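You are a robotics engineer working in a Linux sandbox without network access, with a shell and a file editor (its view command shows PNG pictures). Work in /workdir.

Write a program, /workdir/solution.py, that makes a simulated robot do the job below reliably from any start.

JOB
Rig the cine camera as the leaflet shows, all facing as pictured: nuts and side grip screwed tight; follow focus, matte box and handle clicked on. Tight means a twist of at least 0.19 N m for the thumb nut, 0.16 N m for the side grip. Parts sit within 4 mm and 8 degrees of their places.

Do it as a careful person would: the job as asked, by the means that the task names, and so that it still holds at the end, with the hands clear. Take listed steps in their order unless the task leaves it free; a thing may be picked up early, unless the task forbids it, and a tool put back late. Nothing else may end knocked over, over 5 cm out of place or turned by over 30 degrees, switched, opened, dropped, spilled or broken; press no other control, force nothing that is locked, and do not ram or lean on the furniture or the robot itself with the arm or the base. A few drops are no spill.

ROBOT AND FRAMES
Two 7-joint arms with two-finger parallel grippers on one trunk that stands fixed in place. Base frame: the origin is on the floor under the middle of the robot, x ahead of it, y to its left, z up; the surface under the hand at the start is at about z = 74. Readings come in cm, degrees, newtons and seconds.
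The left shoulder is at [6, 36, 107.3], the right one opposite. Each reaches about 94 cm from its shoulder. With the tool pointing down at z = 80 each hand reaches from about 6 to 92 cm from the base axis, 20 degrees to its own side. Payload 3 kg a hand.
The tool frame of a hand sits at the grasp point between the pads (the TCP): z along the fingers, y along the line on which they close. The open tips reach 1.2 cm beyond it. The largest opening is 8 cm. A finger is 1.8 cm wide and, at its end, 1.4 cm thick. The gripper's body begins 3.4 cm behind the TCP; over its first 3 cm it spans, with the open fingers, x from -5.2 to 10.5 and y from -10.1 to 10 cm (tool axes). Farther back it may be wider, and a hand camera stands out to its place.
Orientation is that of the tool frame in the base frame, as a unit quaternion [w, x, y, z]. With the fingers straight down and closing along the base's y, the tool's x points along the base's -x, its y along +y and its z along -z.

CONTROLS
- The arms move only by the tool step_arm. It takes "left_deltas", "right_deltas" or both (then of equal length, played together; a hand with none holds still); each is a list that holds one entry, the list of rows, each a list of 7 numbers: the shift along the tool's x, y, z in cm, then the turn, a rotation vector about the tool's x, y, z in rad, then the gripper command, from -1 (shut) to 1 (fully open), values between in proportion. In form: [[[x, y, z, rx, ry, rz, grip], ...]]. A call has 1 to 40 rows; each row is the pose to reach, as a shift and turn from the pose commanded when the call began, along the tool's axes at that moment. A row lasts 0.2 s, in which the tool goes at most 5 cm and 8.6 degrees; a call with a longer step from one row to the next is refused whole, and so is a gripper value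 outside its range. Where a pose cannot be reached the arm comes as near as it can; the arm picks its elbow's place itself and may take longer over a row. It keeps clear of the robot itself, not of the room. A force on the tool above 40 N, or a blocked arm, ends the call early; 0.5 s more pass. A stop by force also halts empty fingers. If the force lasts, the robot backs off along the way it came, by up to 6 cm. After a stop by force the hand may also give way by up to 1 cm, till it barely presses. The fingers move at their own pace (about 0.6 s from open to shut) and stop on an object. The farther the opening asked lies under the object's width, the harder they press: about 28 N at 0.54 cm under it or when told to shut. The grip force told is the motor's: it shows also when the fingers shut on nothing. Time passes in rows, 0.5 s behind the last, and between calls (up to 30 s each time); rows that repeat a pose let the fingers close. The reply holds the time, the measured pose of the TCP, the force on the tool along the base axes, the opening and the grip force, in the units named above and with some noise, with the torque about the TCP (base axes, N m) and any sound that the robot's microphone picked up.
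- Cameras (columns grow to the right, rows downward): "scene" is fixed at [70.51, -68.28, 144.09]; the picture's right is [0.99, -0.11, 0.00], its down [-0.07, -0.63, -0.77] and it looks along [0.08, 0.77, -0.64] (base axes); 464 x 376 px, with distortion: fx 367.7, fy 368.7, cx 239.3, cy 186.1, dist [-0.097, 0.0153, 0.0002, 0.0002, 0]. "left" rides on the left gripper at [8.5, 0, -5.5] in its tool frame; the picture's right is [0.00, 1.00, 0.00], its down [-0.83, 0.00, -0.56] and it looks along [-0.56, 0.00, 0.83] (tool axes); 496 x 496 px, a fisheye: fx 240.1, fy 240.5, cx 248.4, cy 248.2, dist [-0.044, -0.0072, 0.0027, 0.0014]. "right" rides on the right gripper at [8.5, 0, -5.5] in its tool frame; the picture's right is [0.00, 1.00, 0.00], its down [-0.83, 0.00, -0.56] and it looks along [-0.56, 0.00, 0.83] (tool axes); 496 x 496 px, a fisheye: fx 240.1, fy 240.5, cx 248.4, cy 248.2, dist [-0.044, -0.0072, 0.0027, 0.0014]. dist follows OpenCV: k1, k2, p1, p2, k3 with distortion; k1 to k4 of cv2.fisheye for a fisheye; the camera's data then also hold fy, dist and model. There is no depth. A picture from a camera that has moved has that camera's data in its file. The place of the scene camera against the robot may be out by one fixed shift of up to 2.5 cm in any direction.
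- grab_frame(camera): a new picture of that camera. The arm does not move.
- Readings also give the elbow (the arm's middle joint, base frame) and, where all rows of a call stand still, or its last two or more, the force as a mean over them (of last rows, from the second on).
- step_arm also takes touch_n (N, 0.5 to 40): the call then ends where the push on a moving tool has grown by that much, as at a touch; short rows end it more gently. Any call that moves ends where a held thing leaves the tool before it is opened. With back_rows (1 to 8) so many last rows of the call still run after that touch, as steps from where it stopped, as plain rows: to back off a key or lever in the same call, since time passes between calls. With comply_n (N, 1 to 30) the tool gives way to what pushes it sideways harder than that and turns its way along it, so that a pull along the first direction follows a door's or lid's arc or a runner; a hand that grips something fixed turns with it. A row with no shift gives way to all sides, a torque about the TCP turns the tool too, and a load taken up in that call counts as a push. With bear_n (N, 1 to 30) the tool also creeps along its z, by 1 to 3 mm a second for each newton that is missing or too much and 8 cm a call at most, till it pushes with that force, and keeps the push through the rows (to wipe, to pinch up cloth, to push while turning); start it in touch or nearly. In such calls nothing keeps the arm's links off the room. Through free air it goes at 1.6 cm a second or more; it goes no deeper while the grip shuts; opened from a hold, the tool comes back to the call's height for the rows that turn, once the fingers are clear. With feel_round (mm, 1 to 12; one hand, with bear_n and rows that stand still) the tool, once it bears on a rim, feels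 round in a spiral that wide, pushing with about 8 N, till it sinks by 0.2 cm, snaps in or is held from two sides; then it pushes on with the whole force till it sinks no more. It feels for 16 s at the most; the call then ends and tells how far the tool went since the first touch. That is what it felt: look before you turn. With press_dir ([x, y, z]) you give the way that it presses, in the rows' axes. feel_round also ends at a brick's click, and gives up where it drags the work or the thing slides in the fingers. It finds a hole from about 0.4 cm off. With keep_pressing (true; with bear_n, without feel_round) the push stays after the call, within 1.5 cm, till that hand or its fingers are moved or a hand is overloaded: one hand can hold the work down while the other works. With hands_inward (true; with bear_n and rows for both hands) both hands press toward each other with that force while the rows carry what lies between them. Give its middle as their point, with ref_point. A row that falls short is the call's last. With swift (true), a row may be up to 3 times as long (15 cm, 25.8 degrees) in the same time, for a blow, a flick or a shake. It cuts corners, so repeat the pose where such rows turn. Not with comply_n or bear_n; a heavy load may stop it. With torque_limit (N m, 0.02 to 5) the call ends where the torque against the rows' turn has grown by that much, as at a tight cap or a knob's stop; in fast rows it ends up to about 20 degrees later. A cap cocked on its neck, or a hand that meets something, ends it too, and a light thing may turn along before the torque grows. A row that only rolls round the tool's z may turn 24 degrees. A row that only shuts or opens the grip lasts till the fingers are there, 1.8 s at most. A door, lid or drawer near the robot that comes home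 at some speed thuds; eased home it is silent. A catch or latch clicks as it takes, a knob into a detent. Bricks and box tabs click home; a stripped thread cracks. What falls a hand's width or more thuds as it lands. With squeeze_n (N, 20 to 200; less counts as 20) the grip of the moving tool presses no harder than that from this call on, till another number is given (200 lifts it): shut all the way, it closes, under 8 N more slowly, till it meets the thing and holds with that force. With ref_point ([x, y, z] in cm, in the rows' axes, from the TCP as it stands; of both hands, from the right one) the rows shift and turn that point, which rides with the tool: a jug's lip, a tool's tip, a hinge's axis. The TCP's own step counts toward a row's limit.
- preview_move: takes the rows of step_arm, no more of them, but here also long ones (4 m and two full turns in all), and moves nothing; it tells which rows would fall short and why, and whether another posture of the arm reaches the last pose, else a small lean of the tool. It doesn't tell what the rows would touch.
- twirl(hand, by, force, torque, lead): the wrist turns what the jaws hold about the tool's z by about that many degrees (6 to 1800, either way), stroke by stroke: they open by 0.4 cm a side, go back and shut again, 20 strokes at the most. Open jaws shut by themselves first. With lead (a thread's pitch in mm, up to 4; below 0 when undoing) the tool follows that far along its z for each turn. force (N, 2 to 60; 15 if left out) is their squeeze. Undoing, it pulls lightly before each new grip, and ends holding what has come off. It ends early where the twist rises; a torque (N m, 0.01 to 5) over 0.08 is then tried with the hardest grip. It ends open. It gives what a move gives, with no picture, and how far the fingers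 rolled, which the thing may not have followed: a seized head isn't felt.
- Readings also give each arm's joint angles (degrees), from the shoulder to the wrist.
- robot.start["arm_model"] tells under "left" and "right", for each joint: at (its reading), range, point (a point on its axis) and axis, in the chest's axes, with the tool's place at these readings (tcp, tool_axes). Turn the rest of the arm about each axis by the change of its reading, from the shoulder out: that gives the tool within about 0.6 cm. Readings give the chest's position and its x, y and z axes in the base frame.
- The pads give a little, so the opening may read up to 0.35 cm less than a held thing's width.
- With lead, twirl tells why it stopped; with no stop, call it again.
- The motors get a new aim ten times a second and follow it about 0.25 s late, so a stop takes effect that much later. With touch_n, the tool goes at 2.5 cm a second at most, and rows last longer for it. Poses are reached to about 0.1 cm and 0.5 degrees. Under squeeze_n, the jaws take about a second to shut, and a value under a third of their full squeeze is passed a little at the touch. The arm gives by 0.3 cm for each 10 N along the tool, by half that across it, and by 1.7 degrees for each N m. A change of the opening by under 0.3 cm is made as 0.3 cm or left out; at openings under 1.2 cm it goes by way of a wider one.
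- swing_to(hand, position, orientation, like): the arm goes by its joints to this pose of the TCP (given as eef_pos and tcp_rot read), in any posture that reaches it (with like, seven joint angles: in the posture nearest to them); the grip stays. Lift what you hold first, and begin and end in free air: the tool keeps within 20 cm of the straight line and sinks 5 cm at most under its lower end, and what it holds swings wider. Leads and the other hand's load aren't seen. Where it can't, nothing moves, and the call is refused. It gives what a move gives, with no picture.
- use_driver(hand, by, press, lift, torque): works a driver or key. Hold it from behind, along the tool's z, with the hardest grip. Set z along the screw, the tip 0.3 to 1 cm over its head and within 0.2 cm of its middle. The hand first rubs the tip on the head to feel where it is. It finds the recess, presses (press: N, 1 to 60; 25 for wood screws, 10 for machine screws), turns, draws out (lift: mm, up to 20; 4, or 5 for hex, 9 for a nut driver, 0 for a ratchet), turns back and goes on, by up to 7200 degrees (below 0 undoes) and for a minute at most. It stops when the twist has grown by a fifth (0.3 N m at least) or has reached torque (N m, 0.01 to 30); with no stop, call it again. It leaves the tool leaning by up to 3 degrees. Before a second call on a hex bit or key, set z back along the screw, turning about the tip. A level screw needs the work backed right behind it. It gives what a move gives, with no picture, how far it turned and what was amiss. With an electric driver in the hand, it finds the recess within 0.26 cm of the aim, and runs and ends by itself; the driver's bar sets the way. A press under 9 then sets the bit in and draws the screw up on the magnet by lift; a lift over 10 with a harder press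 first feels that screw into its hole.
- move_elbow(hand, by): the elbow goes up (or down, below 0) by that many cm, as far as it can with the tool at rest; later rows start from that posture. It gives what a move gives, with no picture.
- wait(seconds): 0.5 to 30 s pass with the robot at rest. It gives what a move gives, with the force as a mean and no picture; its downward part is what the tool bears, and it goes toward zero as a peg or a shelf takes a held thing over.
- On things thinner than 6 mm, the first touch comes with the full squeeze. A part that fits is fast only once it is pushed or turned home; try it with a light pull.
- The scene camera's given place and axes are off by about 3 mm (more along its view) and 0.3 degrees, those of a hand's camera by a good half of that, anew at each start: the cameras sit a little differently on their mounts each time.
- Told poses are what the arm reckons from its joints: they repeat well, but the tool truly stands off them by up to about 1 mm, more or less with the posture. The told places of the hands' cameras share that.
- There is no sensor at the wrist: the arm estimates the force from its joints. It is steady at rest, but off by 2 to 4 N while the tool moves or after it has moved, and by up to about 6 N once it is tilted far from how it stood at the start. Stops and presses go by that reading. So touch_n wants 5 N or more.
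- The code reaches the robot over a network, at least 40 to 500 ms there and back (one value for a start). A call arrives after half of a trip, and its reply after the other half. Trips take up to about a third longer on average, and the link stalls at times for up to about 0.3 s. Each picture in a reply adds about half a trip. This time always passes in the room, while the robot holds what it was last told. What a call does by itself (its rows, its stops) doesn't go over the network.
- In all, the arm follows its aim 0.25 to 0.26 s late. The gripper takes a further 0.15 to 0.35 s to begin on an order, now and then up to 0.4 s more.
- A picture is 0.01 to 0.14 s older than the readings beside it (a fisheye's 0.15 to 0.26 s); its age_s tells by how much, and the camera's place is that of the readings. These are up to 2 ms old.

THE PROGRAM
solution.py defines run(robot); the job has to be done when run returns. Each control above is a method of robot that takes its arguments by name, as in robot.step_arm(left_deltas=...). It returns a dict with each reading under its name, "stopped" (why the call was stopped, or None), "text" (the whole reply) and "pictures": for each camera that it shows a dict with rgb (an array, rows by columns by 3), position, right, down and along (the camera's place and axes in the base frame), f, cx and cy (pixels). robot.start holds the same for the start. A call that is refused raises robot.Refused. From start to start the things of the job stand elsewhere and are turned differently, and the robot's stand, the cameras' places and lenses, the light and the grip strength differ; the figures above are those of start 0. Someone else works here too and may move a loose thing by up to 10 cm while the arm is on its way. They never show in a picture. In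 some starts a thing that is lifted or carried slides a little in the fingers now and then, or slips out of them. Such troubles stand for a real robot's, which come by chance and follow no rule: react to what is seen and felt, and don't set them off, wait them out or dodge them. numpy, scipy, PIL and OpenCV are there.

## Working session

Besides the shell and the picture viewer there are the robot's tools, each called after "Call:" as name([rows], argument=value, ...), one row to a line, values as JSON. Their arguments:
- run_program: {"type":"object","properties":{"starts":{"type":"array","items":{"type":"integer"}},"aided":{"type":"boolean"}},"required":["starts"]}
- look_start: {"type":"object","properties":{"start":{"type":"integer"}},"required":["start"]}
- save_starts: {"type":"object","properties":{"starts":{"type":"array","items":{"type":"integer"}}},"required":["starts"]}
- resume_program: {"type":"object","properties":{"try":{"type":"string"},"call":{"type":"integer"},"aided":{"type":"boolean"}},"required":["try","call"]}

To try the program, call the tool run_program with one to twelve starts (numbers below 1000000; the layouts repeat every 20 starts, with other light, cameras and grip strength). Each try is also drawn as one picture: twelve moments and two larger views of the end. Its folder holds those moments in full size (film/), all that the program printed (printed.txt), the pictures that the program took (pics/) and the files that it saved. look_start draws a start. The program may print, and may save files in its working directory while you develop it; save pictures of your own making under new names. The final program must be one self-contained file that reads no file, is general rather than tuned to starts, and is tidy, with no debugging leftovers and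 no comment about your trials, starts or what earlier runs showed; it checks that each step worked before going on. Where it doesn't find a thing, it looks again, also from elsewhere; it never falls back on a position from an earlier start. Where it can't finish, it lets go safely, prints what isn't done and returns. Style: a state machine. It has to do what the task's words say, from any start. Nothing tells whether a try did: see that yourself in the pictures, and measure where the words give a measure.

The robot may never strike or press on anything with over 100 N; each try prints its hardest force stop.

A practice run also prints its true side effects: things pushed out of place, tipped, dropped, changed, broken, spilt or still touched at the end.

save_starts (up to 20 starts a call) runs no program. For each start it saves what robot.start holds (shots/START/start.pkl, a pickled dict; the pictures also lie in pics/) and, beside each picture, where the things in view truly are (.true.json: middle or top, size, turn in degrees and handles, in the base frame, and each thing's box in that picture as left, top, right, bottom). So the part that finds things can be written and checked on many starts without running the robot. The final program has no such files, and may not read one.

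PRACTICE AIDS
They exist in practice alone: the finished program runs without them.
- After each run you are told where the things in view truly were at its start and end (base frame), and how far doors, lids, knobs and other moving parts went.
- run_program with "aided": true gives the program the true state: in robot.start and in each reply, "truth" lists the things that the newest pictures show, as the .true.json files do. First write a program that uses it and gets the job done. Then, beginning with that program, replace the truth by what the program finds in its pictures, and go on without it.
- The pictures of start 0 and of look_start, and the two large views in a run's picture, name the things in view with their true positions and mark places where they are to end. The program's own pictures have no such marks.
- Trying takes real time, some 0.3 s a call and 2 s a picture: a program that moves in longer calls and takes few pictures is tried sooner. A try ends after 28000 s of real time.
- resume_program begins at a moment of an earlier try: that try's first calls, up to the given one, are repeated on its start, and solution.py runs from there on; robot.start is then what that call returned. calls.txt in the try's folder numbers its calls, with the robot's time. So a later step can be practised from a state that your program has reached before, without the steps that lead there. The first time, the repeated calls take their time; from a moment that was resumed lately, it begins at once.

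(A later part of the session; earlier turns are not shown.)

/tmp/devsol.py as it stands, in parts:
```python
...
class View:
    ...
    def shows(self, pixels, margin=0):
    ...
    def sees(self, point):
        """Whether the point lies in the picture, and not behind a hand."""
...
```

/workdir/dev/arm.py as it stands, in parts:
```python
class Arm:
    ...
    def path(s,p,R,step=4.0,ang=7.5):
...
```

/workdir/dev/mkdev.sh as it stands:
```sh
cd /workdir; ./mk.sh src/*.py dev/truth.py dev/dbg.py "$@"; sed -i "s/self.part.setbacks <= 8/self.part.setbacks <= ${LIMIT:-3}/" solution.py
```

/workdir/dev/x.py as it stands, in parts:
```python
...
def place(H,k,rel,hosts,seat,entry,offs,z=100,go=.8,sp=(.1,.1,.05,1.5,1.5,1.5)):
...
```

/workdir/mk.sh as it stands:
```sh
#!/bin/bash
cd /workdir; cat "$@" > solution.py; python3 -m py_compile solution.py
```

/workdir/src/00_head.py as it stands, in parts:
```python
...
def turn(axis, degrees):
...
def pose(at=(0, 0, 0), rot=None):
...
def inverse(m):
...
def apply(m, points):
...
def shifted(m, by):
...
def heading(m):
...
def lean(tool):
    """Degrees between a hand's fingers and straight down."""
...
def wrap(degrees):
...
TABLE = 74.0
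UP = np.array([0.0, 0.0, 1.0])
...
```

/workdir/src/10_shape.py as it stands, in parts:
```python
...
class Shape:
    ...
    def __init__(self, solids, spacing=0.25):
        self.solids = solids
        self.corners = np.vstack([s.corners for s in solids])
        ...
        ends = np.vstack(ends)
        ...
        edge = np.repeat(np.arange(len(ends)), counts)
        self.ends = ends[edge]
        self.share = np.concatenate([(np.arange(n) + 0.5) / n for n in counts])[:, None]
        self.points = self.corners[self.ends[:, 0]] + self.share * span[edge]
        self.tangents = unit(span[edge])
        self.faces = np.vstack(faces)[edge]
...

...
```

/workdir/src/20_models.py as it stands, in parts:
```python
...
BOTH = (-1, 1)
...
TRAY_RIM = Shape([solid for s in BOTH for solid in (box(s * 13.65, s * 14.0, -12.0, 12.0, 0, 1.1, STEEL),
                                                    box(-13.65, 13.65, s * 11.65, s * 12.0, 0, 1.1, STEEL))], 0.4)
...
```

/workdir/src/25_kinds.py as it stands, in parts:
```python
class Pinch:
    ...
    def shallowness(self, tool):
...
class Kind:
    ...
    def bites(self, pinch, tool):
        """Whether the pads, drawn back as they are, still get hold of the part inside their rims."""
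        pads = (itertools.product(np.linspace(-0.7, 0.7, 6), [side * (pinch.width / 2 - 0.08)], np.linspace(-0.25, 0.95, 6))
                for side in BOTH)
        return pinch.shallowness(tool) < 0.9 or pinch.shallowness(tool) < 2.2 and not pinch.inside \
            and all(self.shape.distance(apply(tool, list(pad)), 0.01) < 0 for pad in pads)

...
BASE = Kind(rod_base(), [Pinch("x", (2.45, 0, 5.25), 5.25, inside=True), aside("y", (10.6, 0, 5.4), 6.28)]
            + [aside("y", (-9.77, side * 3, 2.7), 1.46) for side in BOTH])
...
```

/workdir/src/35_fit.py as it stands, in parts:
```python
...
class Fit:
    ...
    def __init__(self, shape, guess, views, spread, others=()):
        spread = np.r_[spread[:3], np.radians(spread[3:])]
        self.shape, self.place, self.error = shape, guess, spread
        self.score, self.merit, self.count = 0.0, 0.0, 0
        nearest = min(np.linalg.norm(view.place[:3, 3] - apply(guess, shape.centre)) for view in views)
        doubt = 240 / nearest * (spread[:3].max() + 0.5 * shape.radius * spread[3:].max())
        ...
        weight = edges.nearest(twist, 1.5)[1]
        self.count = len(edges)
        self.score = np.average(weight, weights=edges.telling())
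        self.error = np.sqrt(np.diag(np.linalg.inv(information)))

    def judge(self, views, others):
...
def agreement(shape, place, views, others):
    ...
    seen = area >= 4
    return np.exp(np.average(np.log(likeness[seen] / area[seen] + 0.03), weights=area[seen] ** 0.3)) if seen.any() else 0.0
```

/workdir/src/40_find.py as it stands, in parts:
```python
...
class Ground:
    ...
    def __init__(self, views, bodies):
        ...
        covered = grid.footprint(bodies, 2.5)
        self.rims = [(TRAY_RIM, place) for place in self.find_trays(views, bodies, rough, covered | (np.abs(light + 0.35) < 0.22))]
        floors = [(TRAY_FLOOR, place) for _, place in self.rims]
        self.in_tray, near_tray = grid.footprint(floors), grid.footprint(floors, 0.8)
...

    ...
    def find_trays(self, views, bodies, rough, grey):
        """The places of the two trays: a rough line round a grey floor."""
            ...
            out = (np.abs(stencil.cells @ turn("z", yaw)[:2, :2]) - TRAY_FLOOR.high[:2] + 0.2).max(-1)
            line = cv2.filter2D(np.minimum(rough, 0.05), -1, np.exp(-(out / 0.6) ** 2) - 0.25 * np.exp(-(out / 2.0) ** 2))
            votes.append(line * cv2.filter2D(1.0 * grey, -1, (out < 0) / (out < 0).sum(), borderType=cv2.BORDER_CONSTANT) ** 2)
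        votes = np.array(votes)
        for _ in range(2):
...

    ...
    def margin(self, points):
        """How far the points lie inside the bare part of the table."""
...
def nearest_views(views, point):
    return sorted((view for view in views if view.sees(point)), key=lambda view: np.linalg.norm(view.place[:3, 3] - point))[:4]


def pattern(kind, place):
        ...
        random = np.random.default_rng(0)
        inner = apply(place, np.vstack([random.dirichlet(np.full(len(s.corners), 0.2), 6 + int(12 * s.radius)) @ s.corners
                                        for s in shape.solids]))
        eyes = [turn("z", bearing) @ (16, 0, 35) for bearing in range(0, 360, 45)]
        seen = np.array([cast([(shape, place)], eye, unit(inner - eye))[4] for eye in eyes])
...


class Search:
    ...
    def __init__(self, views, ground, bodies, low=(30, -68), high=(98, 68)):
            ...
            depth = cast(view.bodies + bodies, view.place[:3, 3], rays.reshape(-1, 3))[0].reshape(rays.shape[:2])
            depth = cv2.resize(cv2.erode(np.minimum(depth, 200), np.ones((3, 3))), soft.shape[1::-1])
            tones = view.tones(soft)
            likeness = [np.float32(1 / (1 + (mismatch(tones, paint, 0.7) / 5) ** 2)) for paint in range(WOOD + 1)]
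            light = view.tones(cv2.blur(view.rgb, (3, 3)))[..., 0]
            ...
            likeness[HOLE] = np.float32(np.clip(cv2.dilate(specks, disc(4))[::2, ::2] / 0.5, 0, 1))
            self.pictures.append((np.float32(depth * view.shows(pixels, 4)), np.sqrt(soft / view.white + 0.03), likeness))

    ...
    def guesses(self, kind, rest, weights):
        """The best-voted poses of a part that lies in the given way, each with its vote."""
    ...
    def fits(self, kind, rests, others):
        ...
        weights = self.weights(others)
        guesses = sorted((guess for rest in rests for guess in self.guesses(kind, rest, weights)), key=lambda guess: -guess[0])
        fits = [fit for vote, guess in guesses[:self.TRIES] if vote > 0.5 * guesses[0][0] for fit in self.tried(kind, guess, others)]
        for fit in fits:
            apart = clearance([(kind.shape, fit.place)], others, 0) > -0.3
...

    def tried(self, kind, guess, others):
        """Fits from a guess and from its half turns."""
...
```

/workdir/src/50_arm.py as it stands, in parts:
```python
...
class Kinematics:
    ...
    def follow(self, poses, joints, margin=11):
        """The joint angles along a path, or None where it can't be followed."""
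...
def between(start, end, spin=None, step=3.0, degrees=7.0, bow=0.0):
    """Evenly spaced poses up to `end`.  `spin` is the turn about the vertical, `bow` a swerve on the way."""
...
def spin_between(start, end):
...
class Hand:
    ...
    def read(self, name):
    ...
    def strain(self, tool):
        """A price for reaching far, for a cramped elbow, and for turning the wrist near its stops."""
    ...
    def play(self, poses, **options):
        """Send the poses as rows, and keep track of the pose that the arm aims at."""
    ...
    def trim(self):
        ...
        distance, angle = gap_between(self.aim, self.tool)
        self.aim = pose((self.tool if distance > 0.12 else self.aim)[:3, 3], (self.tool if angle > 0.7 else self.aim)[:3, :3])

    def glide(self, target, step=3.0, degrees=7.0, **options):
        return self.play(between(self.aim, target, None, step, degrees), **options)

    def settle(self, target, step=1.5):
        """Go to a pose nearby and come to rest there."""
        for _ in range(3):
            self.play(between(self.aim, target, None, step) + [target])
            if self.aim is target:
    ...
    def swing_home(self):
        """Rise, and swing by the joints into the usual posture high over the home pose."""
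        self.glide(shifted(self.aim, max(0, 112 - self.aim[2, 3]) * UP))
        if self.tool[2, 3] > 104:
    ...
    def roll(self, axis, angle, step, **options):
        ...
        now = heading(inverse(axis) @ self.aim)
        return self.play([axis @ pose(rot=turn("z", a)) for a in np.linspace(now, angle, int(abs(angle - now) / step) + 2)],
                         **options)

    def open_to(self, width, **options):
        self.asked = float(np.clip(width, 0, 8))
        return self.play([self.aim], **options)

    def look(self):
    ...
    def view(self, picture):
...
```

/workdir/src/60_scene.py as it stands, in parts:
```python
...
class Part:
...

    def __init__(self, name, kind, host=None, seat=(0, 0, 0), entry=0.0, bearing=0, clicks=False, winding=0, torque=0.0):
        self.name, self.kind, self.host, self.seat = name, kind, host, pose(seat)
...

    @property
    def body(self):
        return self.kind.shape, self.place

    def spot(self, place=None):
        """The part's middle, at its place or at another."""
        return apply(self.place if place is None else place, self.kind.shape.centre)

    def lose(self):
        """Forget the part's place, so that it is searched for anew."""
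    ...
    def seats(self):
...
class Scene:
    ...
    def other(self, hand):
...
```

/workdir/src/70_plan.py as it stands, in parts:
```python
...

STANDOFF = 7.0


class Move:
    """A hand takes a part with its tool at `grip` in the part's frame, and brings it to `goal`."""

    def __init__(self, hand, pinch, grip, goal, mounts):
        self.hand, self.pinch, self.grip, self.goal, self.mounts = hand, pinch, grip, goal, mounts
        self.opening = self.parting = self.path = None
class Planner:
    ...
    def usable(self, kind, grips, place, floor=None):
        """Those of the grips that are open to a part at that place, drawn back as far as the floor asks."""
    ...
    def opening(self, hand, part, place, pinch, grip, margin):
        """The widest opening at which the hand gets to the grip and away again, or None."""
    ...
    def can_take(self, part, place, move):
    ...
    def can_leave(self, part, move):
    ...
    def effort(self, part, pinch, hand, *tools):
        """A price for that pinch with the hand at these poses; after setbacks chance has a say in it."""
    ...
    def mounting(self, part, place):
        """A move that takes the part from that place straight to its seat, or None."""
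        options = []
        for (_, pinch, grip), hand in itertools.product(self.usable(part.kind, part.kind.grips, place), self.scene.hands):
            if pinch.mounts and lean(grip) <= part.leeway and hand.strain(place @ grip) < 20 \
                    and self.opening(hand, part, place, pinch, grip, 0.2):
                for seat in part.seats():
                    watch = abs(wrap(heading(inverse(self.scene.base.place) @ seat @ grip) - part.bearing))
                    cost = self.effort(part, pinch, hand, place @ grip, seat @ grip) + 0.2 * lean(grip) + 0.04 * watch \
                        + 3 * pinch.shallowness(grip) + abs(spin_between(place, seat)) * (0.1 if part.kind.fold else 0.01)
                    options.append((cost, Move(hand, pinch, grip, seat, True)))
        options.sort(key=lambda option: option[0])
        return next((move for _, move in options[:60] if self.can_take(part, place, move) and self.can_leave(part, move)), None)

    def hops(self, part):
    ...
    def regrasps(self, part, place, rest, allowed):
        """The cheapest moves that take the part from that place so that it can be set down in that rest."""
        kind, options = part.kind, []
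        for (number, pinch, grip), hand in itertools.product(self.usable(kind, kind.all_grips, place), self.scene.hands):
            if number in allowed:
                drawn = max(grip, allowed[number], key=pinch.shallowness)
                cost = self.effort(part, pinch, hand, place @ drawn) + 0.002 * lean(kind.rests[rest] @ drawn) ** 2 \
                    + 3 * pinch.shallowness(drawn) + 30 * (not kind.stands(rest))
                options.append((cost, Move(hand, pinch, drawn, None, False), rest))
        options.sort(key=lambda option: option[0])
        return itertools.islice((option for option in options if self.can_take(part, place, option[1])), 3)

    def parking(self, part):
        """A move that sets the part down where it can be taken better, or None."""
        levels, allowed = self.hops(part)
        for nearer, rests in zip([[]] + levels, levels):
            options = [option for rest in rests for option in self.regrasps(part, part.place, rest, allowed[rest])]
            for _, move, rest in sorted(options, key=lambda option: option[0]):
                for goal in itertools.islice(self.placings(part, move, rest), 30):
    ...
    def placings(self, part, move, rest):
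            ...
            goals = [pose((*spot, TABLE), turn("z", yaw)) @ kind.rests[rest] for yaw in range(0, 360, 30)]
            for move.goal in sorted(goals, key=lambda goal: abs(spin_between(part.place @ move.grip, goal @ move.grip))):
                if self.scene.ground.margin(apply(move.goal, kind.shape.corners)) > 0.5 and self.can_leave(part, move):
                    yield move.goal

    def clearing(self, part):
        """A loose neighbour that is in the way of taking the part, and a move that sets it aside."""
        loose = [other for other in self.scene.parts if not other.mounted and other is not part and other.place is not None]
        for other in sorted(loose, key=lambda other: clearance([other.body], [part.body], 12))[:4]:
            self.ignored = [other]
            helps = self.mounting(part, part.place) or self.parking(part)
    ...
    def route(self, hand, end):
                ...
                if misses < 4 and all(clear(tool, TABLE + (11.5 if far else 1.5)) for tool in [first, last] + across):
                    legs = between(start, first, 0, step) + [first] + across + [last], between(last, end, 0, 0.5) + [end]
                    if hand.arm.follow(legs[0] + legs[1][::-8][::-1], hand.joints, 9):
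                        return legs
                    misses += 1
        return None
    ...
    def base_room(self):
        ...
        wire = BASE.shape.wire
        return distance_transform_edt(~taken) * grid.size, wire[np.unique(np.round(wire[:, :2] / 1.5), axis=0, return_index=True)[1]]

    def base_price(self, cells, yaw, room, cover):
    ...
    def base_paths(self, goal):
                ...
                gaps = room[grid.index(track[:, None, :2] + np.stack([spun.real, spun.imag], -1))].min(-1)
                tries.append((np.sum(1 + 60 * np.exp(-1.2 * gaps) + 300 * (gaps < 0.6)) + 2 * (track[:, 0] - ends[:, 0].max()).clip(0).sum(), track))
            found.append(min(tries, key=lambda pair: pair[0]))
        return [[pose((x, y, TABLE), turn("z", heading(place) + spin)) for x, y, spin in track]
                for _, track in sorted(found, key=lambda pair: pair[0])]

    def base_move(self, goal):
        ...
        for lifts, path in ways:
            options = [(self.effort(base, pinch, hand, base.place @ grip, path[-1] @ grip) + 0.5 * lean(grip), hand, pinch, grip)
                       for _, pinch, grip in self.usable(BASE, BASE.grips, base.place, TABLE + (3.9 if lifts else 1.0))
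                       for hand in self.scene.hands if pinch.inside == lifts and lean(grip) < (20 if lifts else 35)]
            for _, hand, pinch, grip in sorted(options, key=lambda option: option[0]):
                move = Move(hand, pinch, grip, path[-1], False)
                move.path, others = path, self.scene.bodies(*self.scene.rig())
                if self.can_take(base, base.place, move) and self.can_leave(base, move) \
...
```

```bash
cd /workdir && cp -r src /tmp/src_bak9b && cat > /tmp/tidy.py <<'E'
import glob,re
F={f:open(f).read() for f in sorted(glob.glob('src/*.py'))}
def R(old,new):
    hit=[f for f in F if old in F[f]]; assert len(hit)==1 and F[hit[0]].count(old)==1,(old,hit)
    F[hit[0]]=F[hit[0]].replace(old,new)
R('''        self.ends = ends[edge]
        self.share = np.concatenate([(np.arange(n) + 0.5) / n for n in counts])[:, None]
        self.points = self.corners[self.ends[:, 0]] + self.share * span[edge]
''','''        share = np.concatenate([(np.arange(n) + 0.5) / n for n in counts])[:, None]
        self.points = self.corners[ends[edge, 0]] + share * span[edge]
''')
R('''        self.shape, self.place, self.error = shape, guess, spread
        self.score, self.merit, self.count = 0.0, 0.0, 0
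''','''        self.shape, self.place = shape, guess
        self.score = self.agreement = self.merit = 0.0
''')
R('''        self.count = len(edges)
''','')
R('''        self.error = np.sqrt(np.diag(np.linalg.inv(information)))
''','')
R('''    @property
    def force(self):
        return np.array(self.read("wrist_force"))

    @property
    def twist(self):
        return self.read("ft_torque")[2]

''','')
R('''    def glide(self, target, step=3.0, degrees=7.0, **options):
        return self.play(between(self.aim, target, None, step, degrees), **options)

''','')
R('''        self.glide(shifted(self.aim, max(0, 112 - self.aim[2, 3]) * UP))''','''        self.play(between(self.aim, shifted(self.aim, max(0, 112 - self.aim[2, 3]) * UP)))''')
R('''        pads = (itertools.product(np.linspace(-0.7, 0.7, 6), [side * (pinch.width / 2 - 0.08)], np.linspace(-0.25, 0.95, 6))
                for side in BOTH)
''','''        across, along = np.linspace(-0.7, 0.7, 6), np.linspace(-0.25, 0.95, 6)
        pads = (itertools.product(across, [side * (pinch.width / 2 - 0.08)], along) for side in BOTH)
''')
R('''    return np.exp(np.average(np.log(likeness[seen] / area[seen] + 0.03), weights=area[seen] ** 0.3)) if seen.any() else 0.0
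''','''    if not seen.any():
        return 0.0
    return np.exp(np.average(np.log(likeness[seen] / area[seen] + 0.03), weights=area[seen] ** 0.3))
''')
R('''        self.rims = [(TRAY_RIM, place) for place in self.find_trays(views, bodies, rough, covered | (np.abs(light + 0.35) < 0.22))]
''','''        grey = covered | (np.abs(light + 0.35) < 0.22)
        self.rims = [(TRAY_RIM, place) for place in self.find_trays(views, bodies, rough, grey)]
''')
R('''            line = cv2.filter2D(np.minimum(rough, 0.05), -1, np.exp(-(out / 0.6) ** 2) - 0.25 * np.exp(-(out / 2.0) ** 2))
            votes.append(line * cv2.filter2D(1.0 * grey, -1, (out < 0) / (out < 0).sum(), borderType=cv2.BORDER_CONSTANT) ** 2)
''','''            ridge = np.exp(-(out / 0.6) ** 2) - 0.25 * np.exp(-(out / 2.0) ** 2)
            floor = cv2.filter2D(1.0 * grey, -1, (out < 0) / (out < 0).sum(), borderType=cv2.BORDER_CONSTANT)
            votes.append(cv2.filter2D(np.minimum(rough, 0.05), -1, ridge) * floor ** 2)
''')
R('''    return sorted((view for view in views if view.sees(point)), key=lambda view: np.linalg.norm(view.place[:3, 3] - point))[:4]
''','''    seeing = [view for view in views if view.sees(point)]
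    return sorted(seeing, key=lambda view: np.linalg.norm(view.place[:3, 3] - point))[:4]
''')
R('''        inner = apply(place, np.vstack([random.dirichlet(np.full(len(s.corners), 0.2), 6 + int(12 * s.radius)) @ s.corners
                                        for s in shape.solids]))
''','''        inner = [random.dirichlet(np.full(len(solid.corners), 0.2), 6 + int(12 * solid.radius)) @ solid.corners
                 for solid in shape.solids]
        inner = apply(place, np.vstack(inner))
''')
R('''            depth = cv2.resize(cv2.erode(np.minimum(depth, 200), np.ones((3, 3))), soft.shape[1::-1])
''','''            depth = cv2.resize(cv2.erode(np.minimum(depth, 200), np.ones((3, 3))), soft.shape[1::-1])
            depth = np.float32(depth * view.shows(pixels, 4))
''')
R('''(np.float32(depth * view.shows(pixels, 4)), np.sqrt(soft''','''(depth, np.sqrt(soft''')
R('''        guesses = sorted((guess for rest in rests for guess in self.guesses(kind, rest, weights)), key=lambda guess: -guess[0])
        fits = [fit for vote, guess in guesses[:self.TRIES] if vote > 0.5 * guesses[0][0] for fit in self.tried(kind, guess, others)]
''','''        guesses = [guess for rest in rests for guess in self.guesses(kind, rest, weights)]
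        guesses.sort(key=lambda guess: -guess[0])
        fits = [fit for vote, guess in guesses[:self.TRIES] if vote > 0.5 * guesses[0][0]
                for fit in self.tried(kind, guess, others)]
''')
R('''        self.aim = pose((self.tool if distance > 0.12 else self.aim)[:3, 3], (self.tool if angle > 0.7 else self.aim)[:3, :3])
''','''        self.aim = pose((self.tool if distance > 0.12 else self.aim)[:3, 3],
                        (self.tool if angle > 0.7 else self.aim)[:3, :3])
''')
R('''        return self.play([axis @ pose(rot=turn("z", a)) for a in np.linspace(now, angle, int(abs(angle - now) / step) + 2)],
                         **options)
''','''        angles = np.linspace(now, angle, int(abs(angle - now) / step) + 2)
        return self.play([axis @ pose(rot=turn("z", each)) for each in angles], **options)
''')
R('''    def open_to(self, width, **options):
        self.asked = float(np.clip(width, 0, 8))
        return self.play([self.aim], **options)
''','''    def open_to(self, width):
        self.asked = float(np.clip(width, 0, 8))
        self.play([self.aim])
''')
R('''    def settle(self, target, step=1.5):''','''    def settle(self, target):''')
R('''between(self.aim, target, None, step) + [target]''','''between(self.aim, target, None, 1.5) + [target]''')
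R('''entry=0.0, bearing=0, clicks=False, winding=0, torque=0.0):''','''entry=0, bearing=0, clicks=False, winding=0, torque=0):''')
R('''        options = []
        for (_, pinch, grip), hand in itertools.product(self.usable(part.kind, part.kind.grips, place), self.scene.hands):
            if pinch.mounts and lean(grip) <= part.leeway and hand.strain(place @ grip) < 20 \\
                    and self.opening(hand, part, place, pinch, grip, 0.2):
                for seat in part.seats():
                    watch = abs(wrap(heading(inverse(self.scene.base.place) @ seat @ grip) - part.bearing))
                    cost = self.effort(part, pinch, hand, place @ grip, seat @ grip) + 0.2 * lean(grip) + 0.04 * watch \\
                        + 3 * pinch.shallowness(grip) + abs(spin_between(place, seat)) * (0.1 if part.kind.fold else 0.01)
                    options.append((cost, Move(hand, pinch, grip, seat, True)))
        options.sort(key=lambda option: option[0])
        return next((move for _, move in options[:60] if self.can_take(part, place, move) and self.can_leave(part, move)), None)
''','''        kind, options = part.kind, []
        for (_, pinch, grip), hand in itertools.product(self.usable(kind, kind.grips, place), self.scene.hands):
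            if pinch.mounts and lean(grip) <= part.leeway and hand.strain(place @ grip) < 20 \\
                    and self.opening(hand, part, place, pinch, grip, 0.2):
                for seat in part.seats():
                    watch = abs(wrap(heading(inverse(self.scene.base.place) @ seat @ grip) - part.bearing))
                    spin = abs(spin_between(place, seat)) * (0.1 if kind.fold else 0.01)
                    cost = self.effort(part, pinch, hand, place @ grip, seat @ grip) \\
                        + 0.2 * lean(grip) + 0.04 * watch + 3 * pinch.shallowness(grip) + spin
                    options.append((cost, Move(hand, pinch, grip, seat, True)))
        for _, move in cheapest(options)[:60]:
            if self.can_take(part, place, move) and self.can_leave(part, move):
                return move
        return None
''')
R('''STANDOFF = 7.0

''','''STANDOFF = 7.0


def cheapest(options):
    """The options in the order of their costs, which stand first in them."""
    return sorted(options, key=lambda option: option[0])

''')
R('''        cost = 0.5 * np.maximum(np.abs(np.linalg.norm(cells - hand.shoulder, axis=-1) - 56) - 8, 0) - np.minimum(free, 12) \\
            - np.minimum(room, 7) + 0.15 * np.linalg.norm(cells - part.place[:2, 3], axis=-1)
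''','''        reach, way = (np.linalg.norm(cells - at, axis=-1) for at in (hand.shoulder, part.place[:2, 3]))
        cost = 0.5 * np.maximum(np.abs(reach - 56) - 8, 0) - np.minimum(free, 12) - np.minimum(room, 7) + 0.15 * way
''')
R('''        kind, options = part.kind, []
        for (number, pinch, grip), hand in itertools.product(self.usable(kind, kind.all_grips, place), self.scene.hands):
''','''        kind, hands, options = part.kind, self.scene.hands, []
        for (number, pinch, grip), hand in itertools.product(self.usable(kind, kind.all_grips, place), hands):
''')
R('''        options.sort(key=lambda option: option[0])
        return itertools.islice((option for option in options if self.can_take(part, place, option[1])), 3)
''','''        return itertools.islice((option for option in cheapest(options) if self.can_take(part, place, option[1])), 3)
''')
R('''for _, move, rest in sorted(options, key=lambda option: option[0]):''','''for _, move, rest in cheapest(options):''')
R('''            for move.goal in sorted(goals, key=lambda goal: abs(spin_between(part.place @ move.grip, goal @ move.grip))):
                if self.scene.ground.margin(apply(move.goal, kind.shape.corners)) > 0.5 and self.can_leave(part, move):
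                    yield move.goal
''','''            for goal in sorted(goals, key=lambda goal: abs(spin_between(part.place @ move.grip, goal @ move.grip))):
                move.goal = goal
                if self.scene.ground.margin(apply(goal, kind.shape.corners)) > 0.5 and self.can_leave(part, move):
                    yield goal
''')
R('''        loose = [other for other in self.scene.parts if not other.mounted and other is not part and other.place is not None]
''','''        loose = [other for other in self.scene.parts
                 if not other.mounted and other is not part and other.place is not None]
''')
R('''                    legs = between(start, first, 0, step) + [first] + across + [last], between(last, end, 0, 0.5) + [end]
                    if hand.arm.follow(legs[0] + legs[1][::-8][::-1], hand.joints, 9):
                        return legs
''','''                    over = between(start, first, 0, step) + [first] + across + [last]
                    down = between(last, end, 0, 0.5) + [end]
                    if hand.arm.follow(over + down[::-8][::-1], hand.joints, 9):
                        return over, down
''')
R('''        return distance_transform_edt(~taken) * grid.size, wire[np.unique(np.round(wire[:, :2] / 1.5), axis=0, return_index=True)[1]]
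''','''        cover = wire[np.unique(np.round(wire[:, :2] / 1.5), axis=0, return_index=True)[1]]
        return distance_transform_edt(~taken) * grid.size, cover
''')
R('''        return 0.5 * np.maximum(reach - 72, 0) + 0.1 * np.maximum(54 - cells[:, 0], 0) + 0.05 * abs(wrap(yaw + 90)) + 2 * np.maximum(2.5 - margin, 0) \\
            + np.maximum(4 - gap, 0) + 30 * (margin < 0.6) + 30 * (gap < 1.2)
''','''        return 0.5 * np.maximum(reach - 72, 0) + 0.1 * np.maximum(54 - cells[:, 0], 0) + 0.05 * abs(wrap(yaw + 90)) \\
            + 2 * np.maximum(2.5 - margin, 0) + np.maximum(4 - gap, 0) + 30 * (margin < 0.6) + 30 * (gap < 1.2)
''')
R('''                tries.append((np.sum(1 + 60 * np.exp(-1.2 * gaps) + 300 * (gaps < 0.6)) + 2 * (track[:, 0] - ends[:, 0].max()).clip(0).sum(), track))
            found.append(min(tries, key=lambda pair: pair[0]))
        return [[pose((x, y, TABLE), turn("z", heading(place) + spin)) for x, y, spin in track]
                for _, track in sorted(found, key=lambda pair: pair[0])]
''','''                beyond = (track[:, 0] - ends[:, 0].max()).clip(0)
                tries.append((np.sum(1 + 60 * np.exp(-1.2 * gaps) + 300 * (gaps < 0.6) + 2 * beyond), track))
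            found.append(cheapest(tries)[0])
        return [[pose((x, y, TABLE), turn("z", heading(place) + spin)) for x, y, spin in track]
                for _, track in cheapest(found)]
''')
R('''            options = [(self.effort(base, pinch, hand, base.place @ grip, path[-1] @ grip) + 0.5 * lean(grip), hand, pinch, grip)
                       for _, pinch, grip in self.usable(BASE, BASE.grips, base.place, TABLE + (3.9 if lifts else 1.0))
                       for hand in self.scene.hands if pinch.inside == lifts and lean(grip) < (20 if lifts else 35)]
            for _, hand, pinch, grip in sorted(options, key=lambda option: option[0]):
''','''            options = [(self.effort(base, pinch, hand, base.place @ grip, path[-1] @ grip) + 0.5 * lean(grip),
                        hand, pinch, grip)
                       for _, pinch, grip in self.usable(BASE, BASE.grips, base.place, TABLE + (3.9 if lifts else 1.0))
                       for hand in self.scene.hands if pinch.inside == lifts and lean(grip) < (20 if lifts else 35)]
            for _, hand, pinch, grip in cheapest(options):
''')
for k,(f,s) in enumerate(F.items()):
    s=s.strip('\n')+'\n'
    open(f,'w').write(('\n\n' if k else '')+s)
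E
python3 /tmp/tidy.py && ./mk.sh src/*.py && python3 dev/unused.py; grep -n "\.error\|\.count\b" dev/dbg.py dev/t1[1-5].py dev/mock.py; export OMP_NUM_THREADS=1 OPENBLAS_NUM_THREADS=1; (python3 dev/mock.py 20 28 32 > /tmp/a.txt 2>&1 & python3 dev/t11.py 22 33 > /tmp/b.txt 2>&1; wait); cut -c1-150 /tmp/a.txt /tmp/b.txt
```

```text
attrs never read set()
methods never used set()
names never read {'MOUNT', '_', 'PAD', 'TRIES', 'STEP', 'CELL'}
imports []
levels {'points'}
tally {'levels'}
weights {'others'}
start 20
   rod base l p3 MOVE lean 0/0 op 3.5/3.5 goal [70.  6. 74.] 7 cam -180 (1.9s) from [80.  4.] 7 n10 inside False
   rod base l p0 MOVE lean 0/0 op 4.3/4.3 goal [63.  8. 74.] -80 cam 3 (1.3s) from [70.  6.] 7 n18 inside True
   follow focus l p1 MOVE lean 15/15 op 7.2/7.2 goal [74. 60. 74.] -90 cam 170 (4.9s)
   follow focus l p0 mount lean 0/0 op 3.8/2.3 goal [63. 12. 76.] -80 cam -90 (0.1s)
   battery l p0 mount lean 0/0 op 7.4/7.4 goal [65. -3. 78.] -80 cam -180 (0.7s)
The camera is rigged.
   sim 929 cpu 17
start 28
   rod base l p0 MOVE lean 0/0 op 4.3/4.3 goal [53. 10. 74.] -90 cam -9 (1.0s) from [62. 14.] 9 n19 inside True
   follow focus l p1 MOVE lean 0/0 op 7.2/7.2 goal [53. 64. 74.] -90 cam -0 (2.0s)
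   follow focus l p0 mount lean 0/0 op 3.8/2.3 goal [53. 15. 76.] -90 cam -90 (0.1s)
   cine camera l p2 MOVE lean 23/23 op 7.5/7.5 goal [52. 63. 74.] 180 cam -90 (3.2s) at 1 [-3.1  0.   4.3] w5.5 $5
   cine camera l p0 mount lean 15/15 op 7.5/7.5 goal [53.  8. 78.] -90 cam 0 (0.1s)
   top plate r p1 mount lean 10/0 op 3.0/3.0 goal [53.  8. 85.] -90 cam -90 (0.1s)
   battery l p0 mount lean 0/0 op 7.4/7.4 goal [53. -0. 78.] -90 cam -180 (0.6s)
The camera is rigged.
   sim 943 cpu 12
start 32
   rod base r p0 MOVE lean 0/0 op 4.3/4.3 goal [61. -3. 74.] -90 cam 172 (1.2s) from [66. -4.] 8 n19 inside True
   follow focus l p1 MOVE lean 15/15 op 7.2/7.2 goal [57. 46. 74.] -90 cam 180 (0.9s)
   matte box l p1 MOVE lean 61/30 op 3.0/3.0 goal [66. 46. 74.] -120 cam -30 (0.5s)
   top plate r p0 mount lean 10/0 op 8.0/8.0 goal [61. -6. 85.] -90 cam -90 (0.1s)
   battery l p0 mount lean 0/0 op 7.4/7.4 goal [ 61. -14.  78.] -90 cam -180 (0.7s)
The camera is rigged.
   sim 953 cpu 9
22 22s bas 57*76, ora 59*84, !!mic 64*90 (0.4 1 0)
33 26s bas 51*77, pos 59*83, cam 50*81, tea 58*85, ora 55*85, !!mic 57*89 (0.4 0 0)
[0.65463724 0.87861659]
```

```bash
cd /workdir && ./mk.sh src/*.py && cp solution.py /workdir/dev/final_v1.py; grep -c "" solution.py; grep -n "open(\|pickle\|truth" solution.py
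```

```text
2281
```

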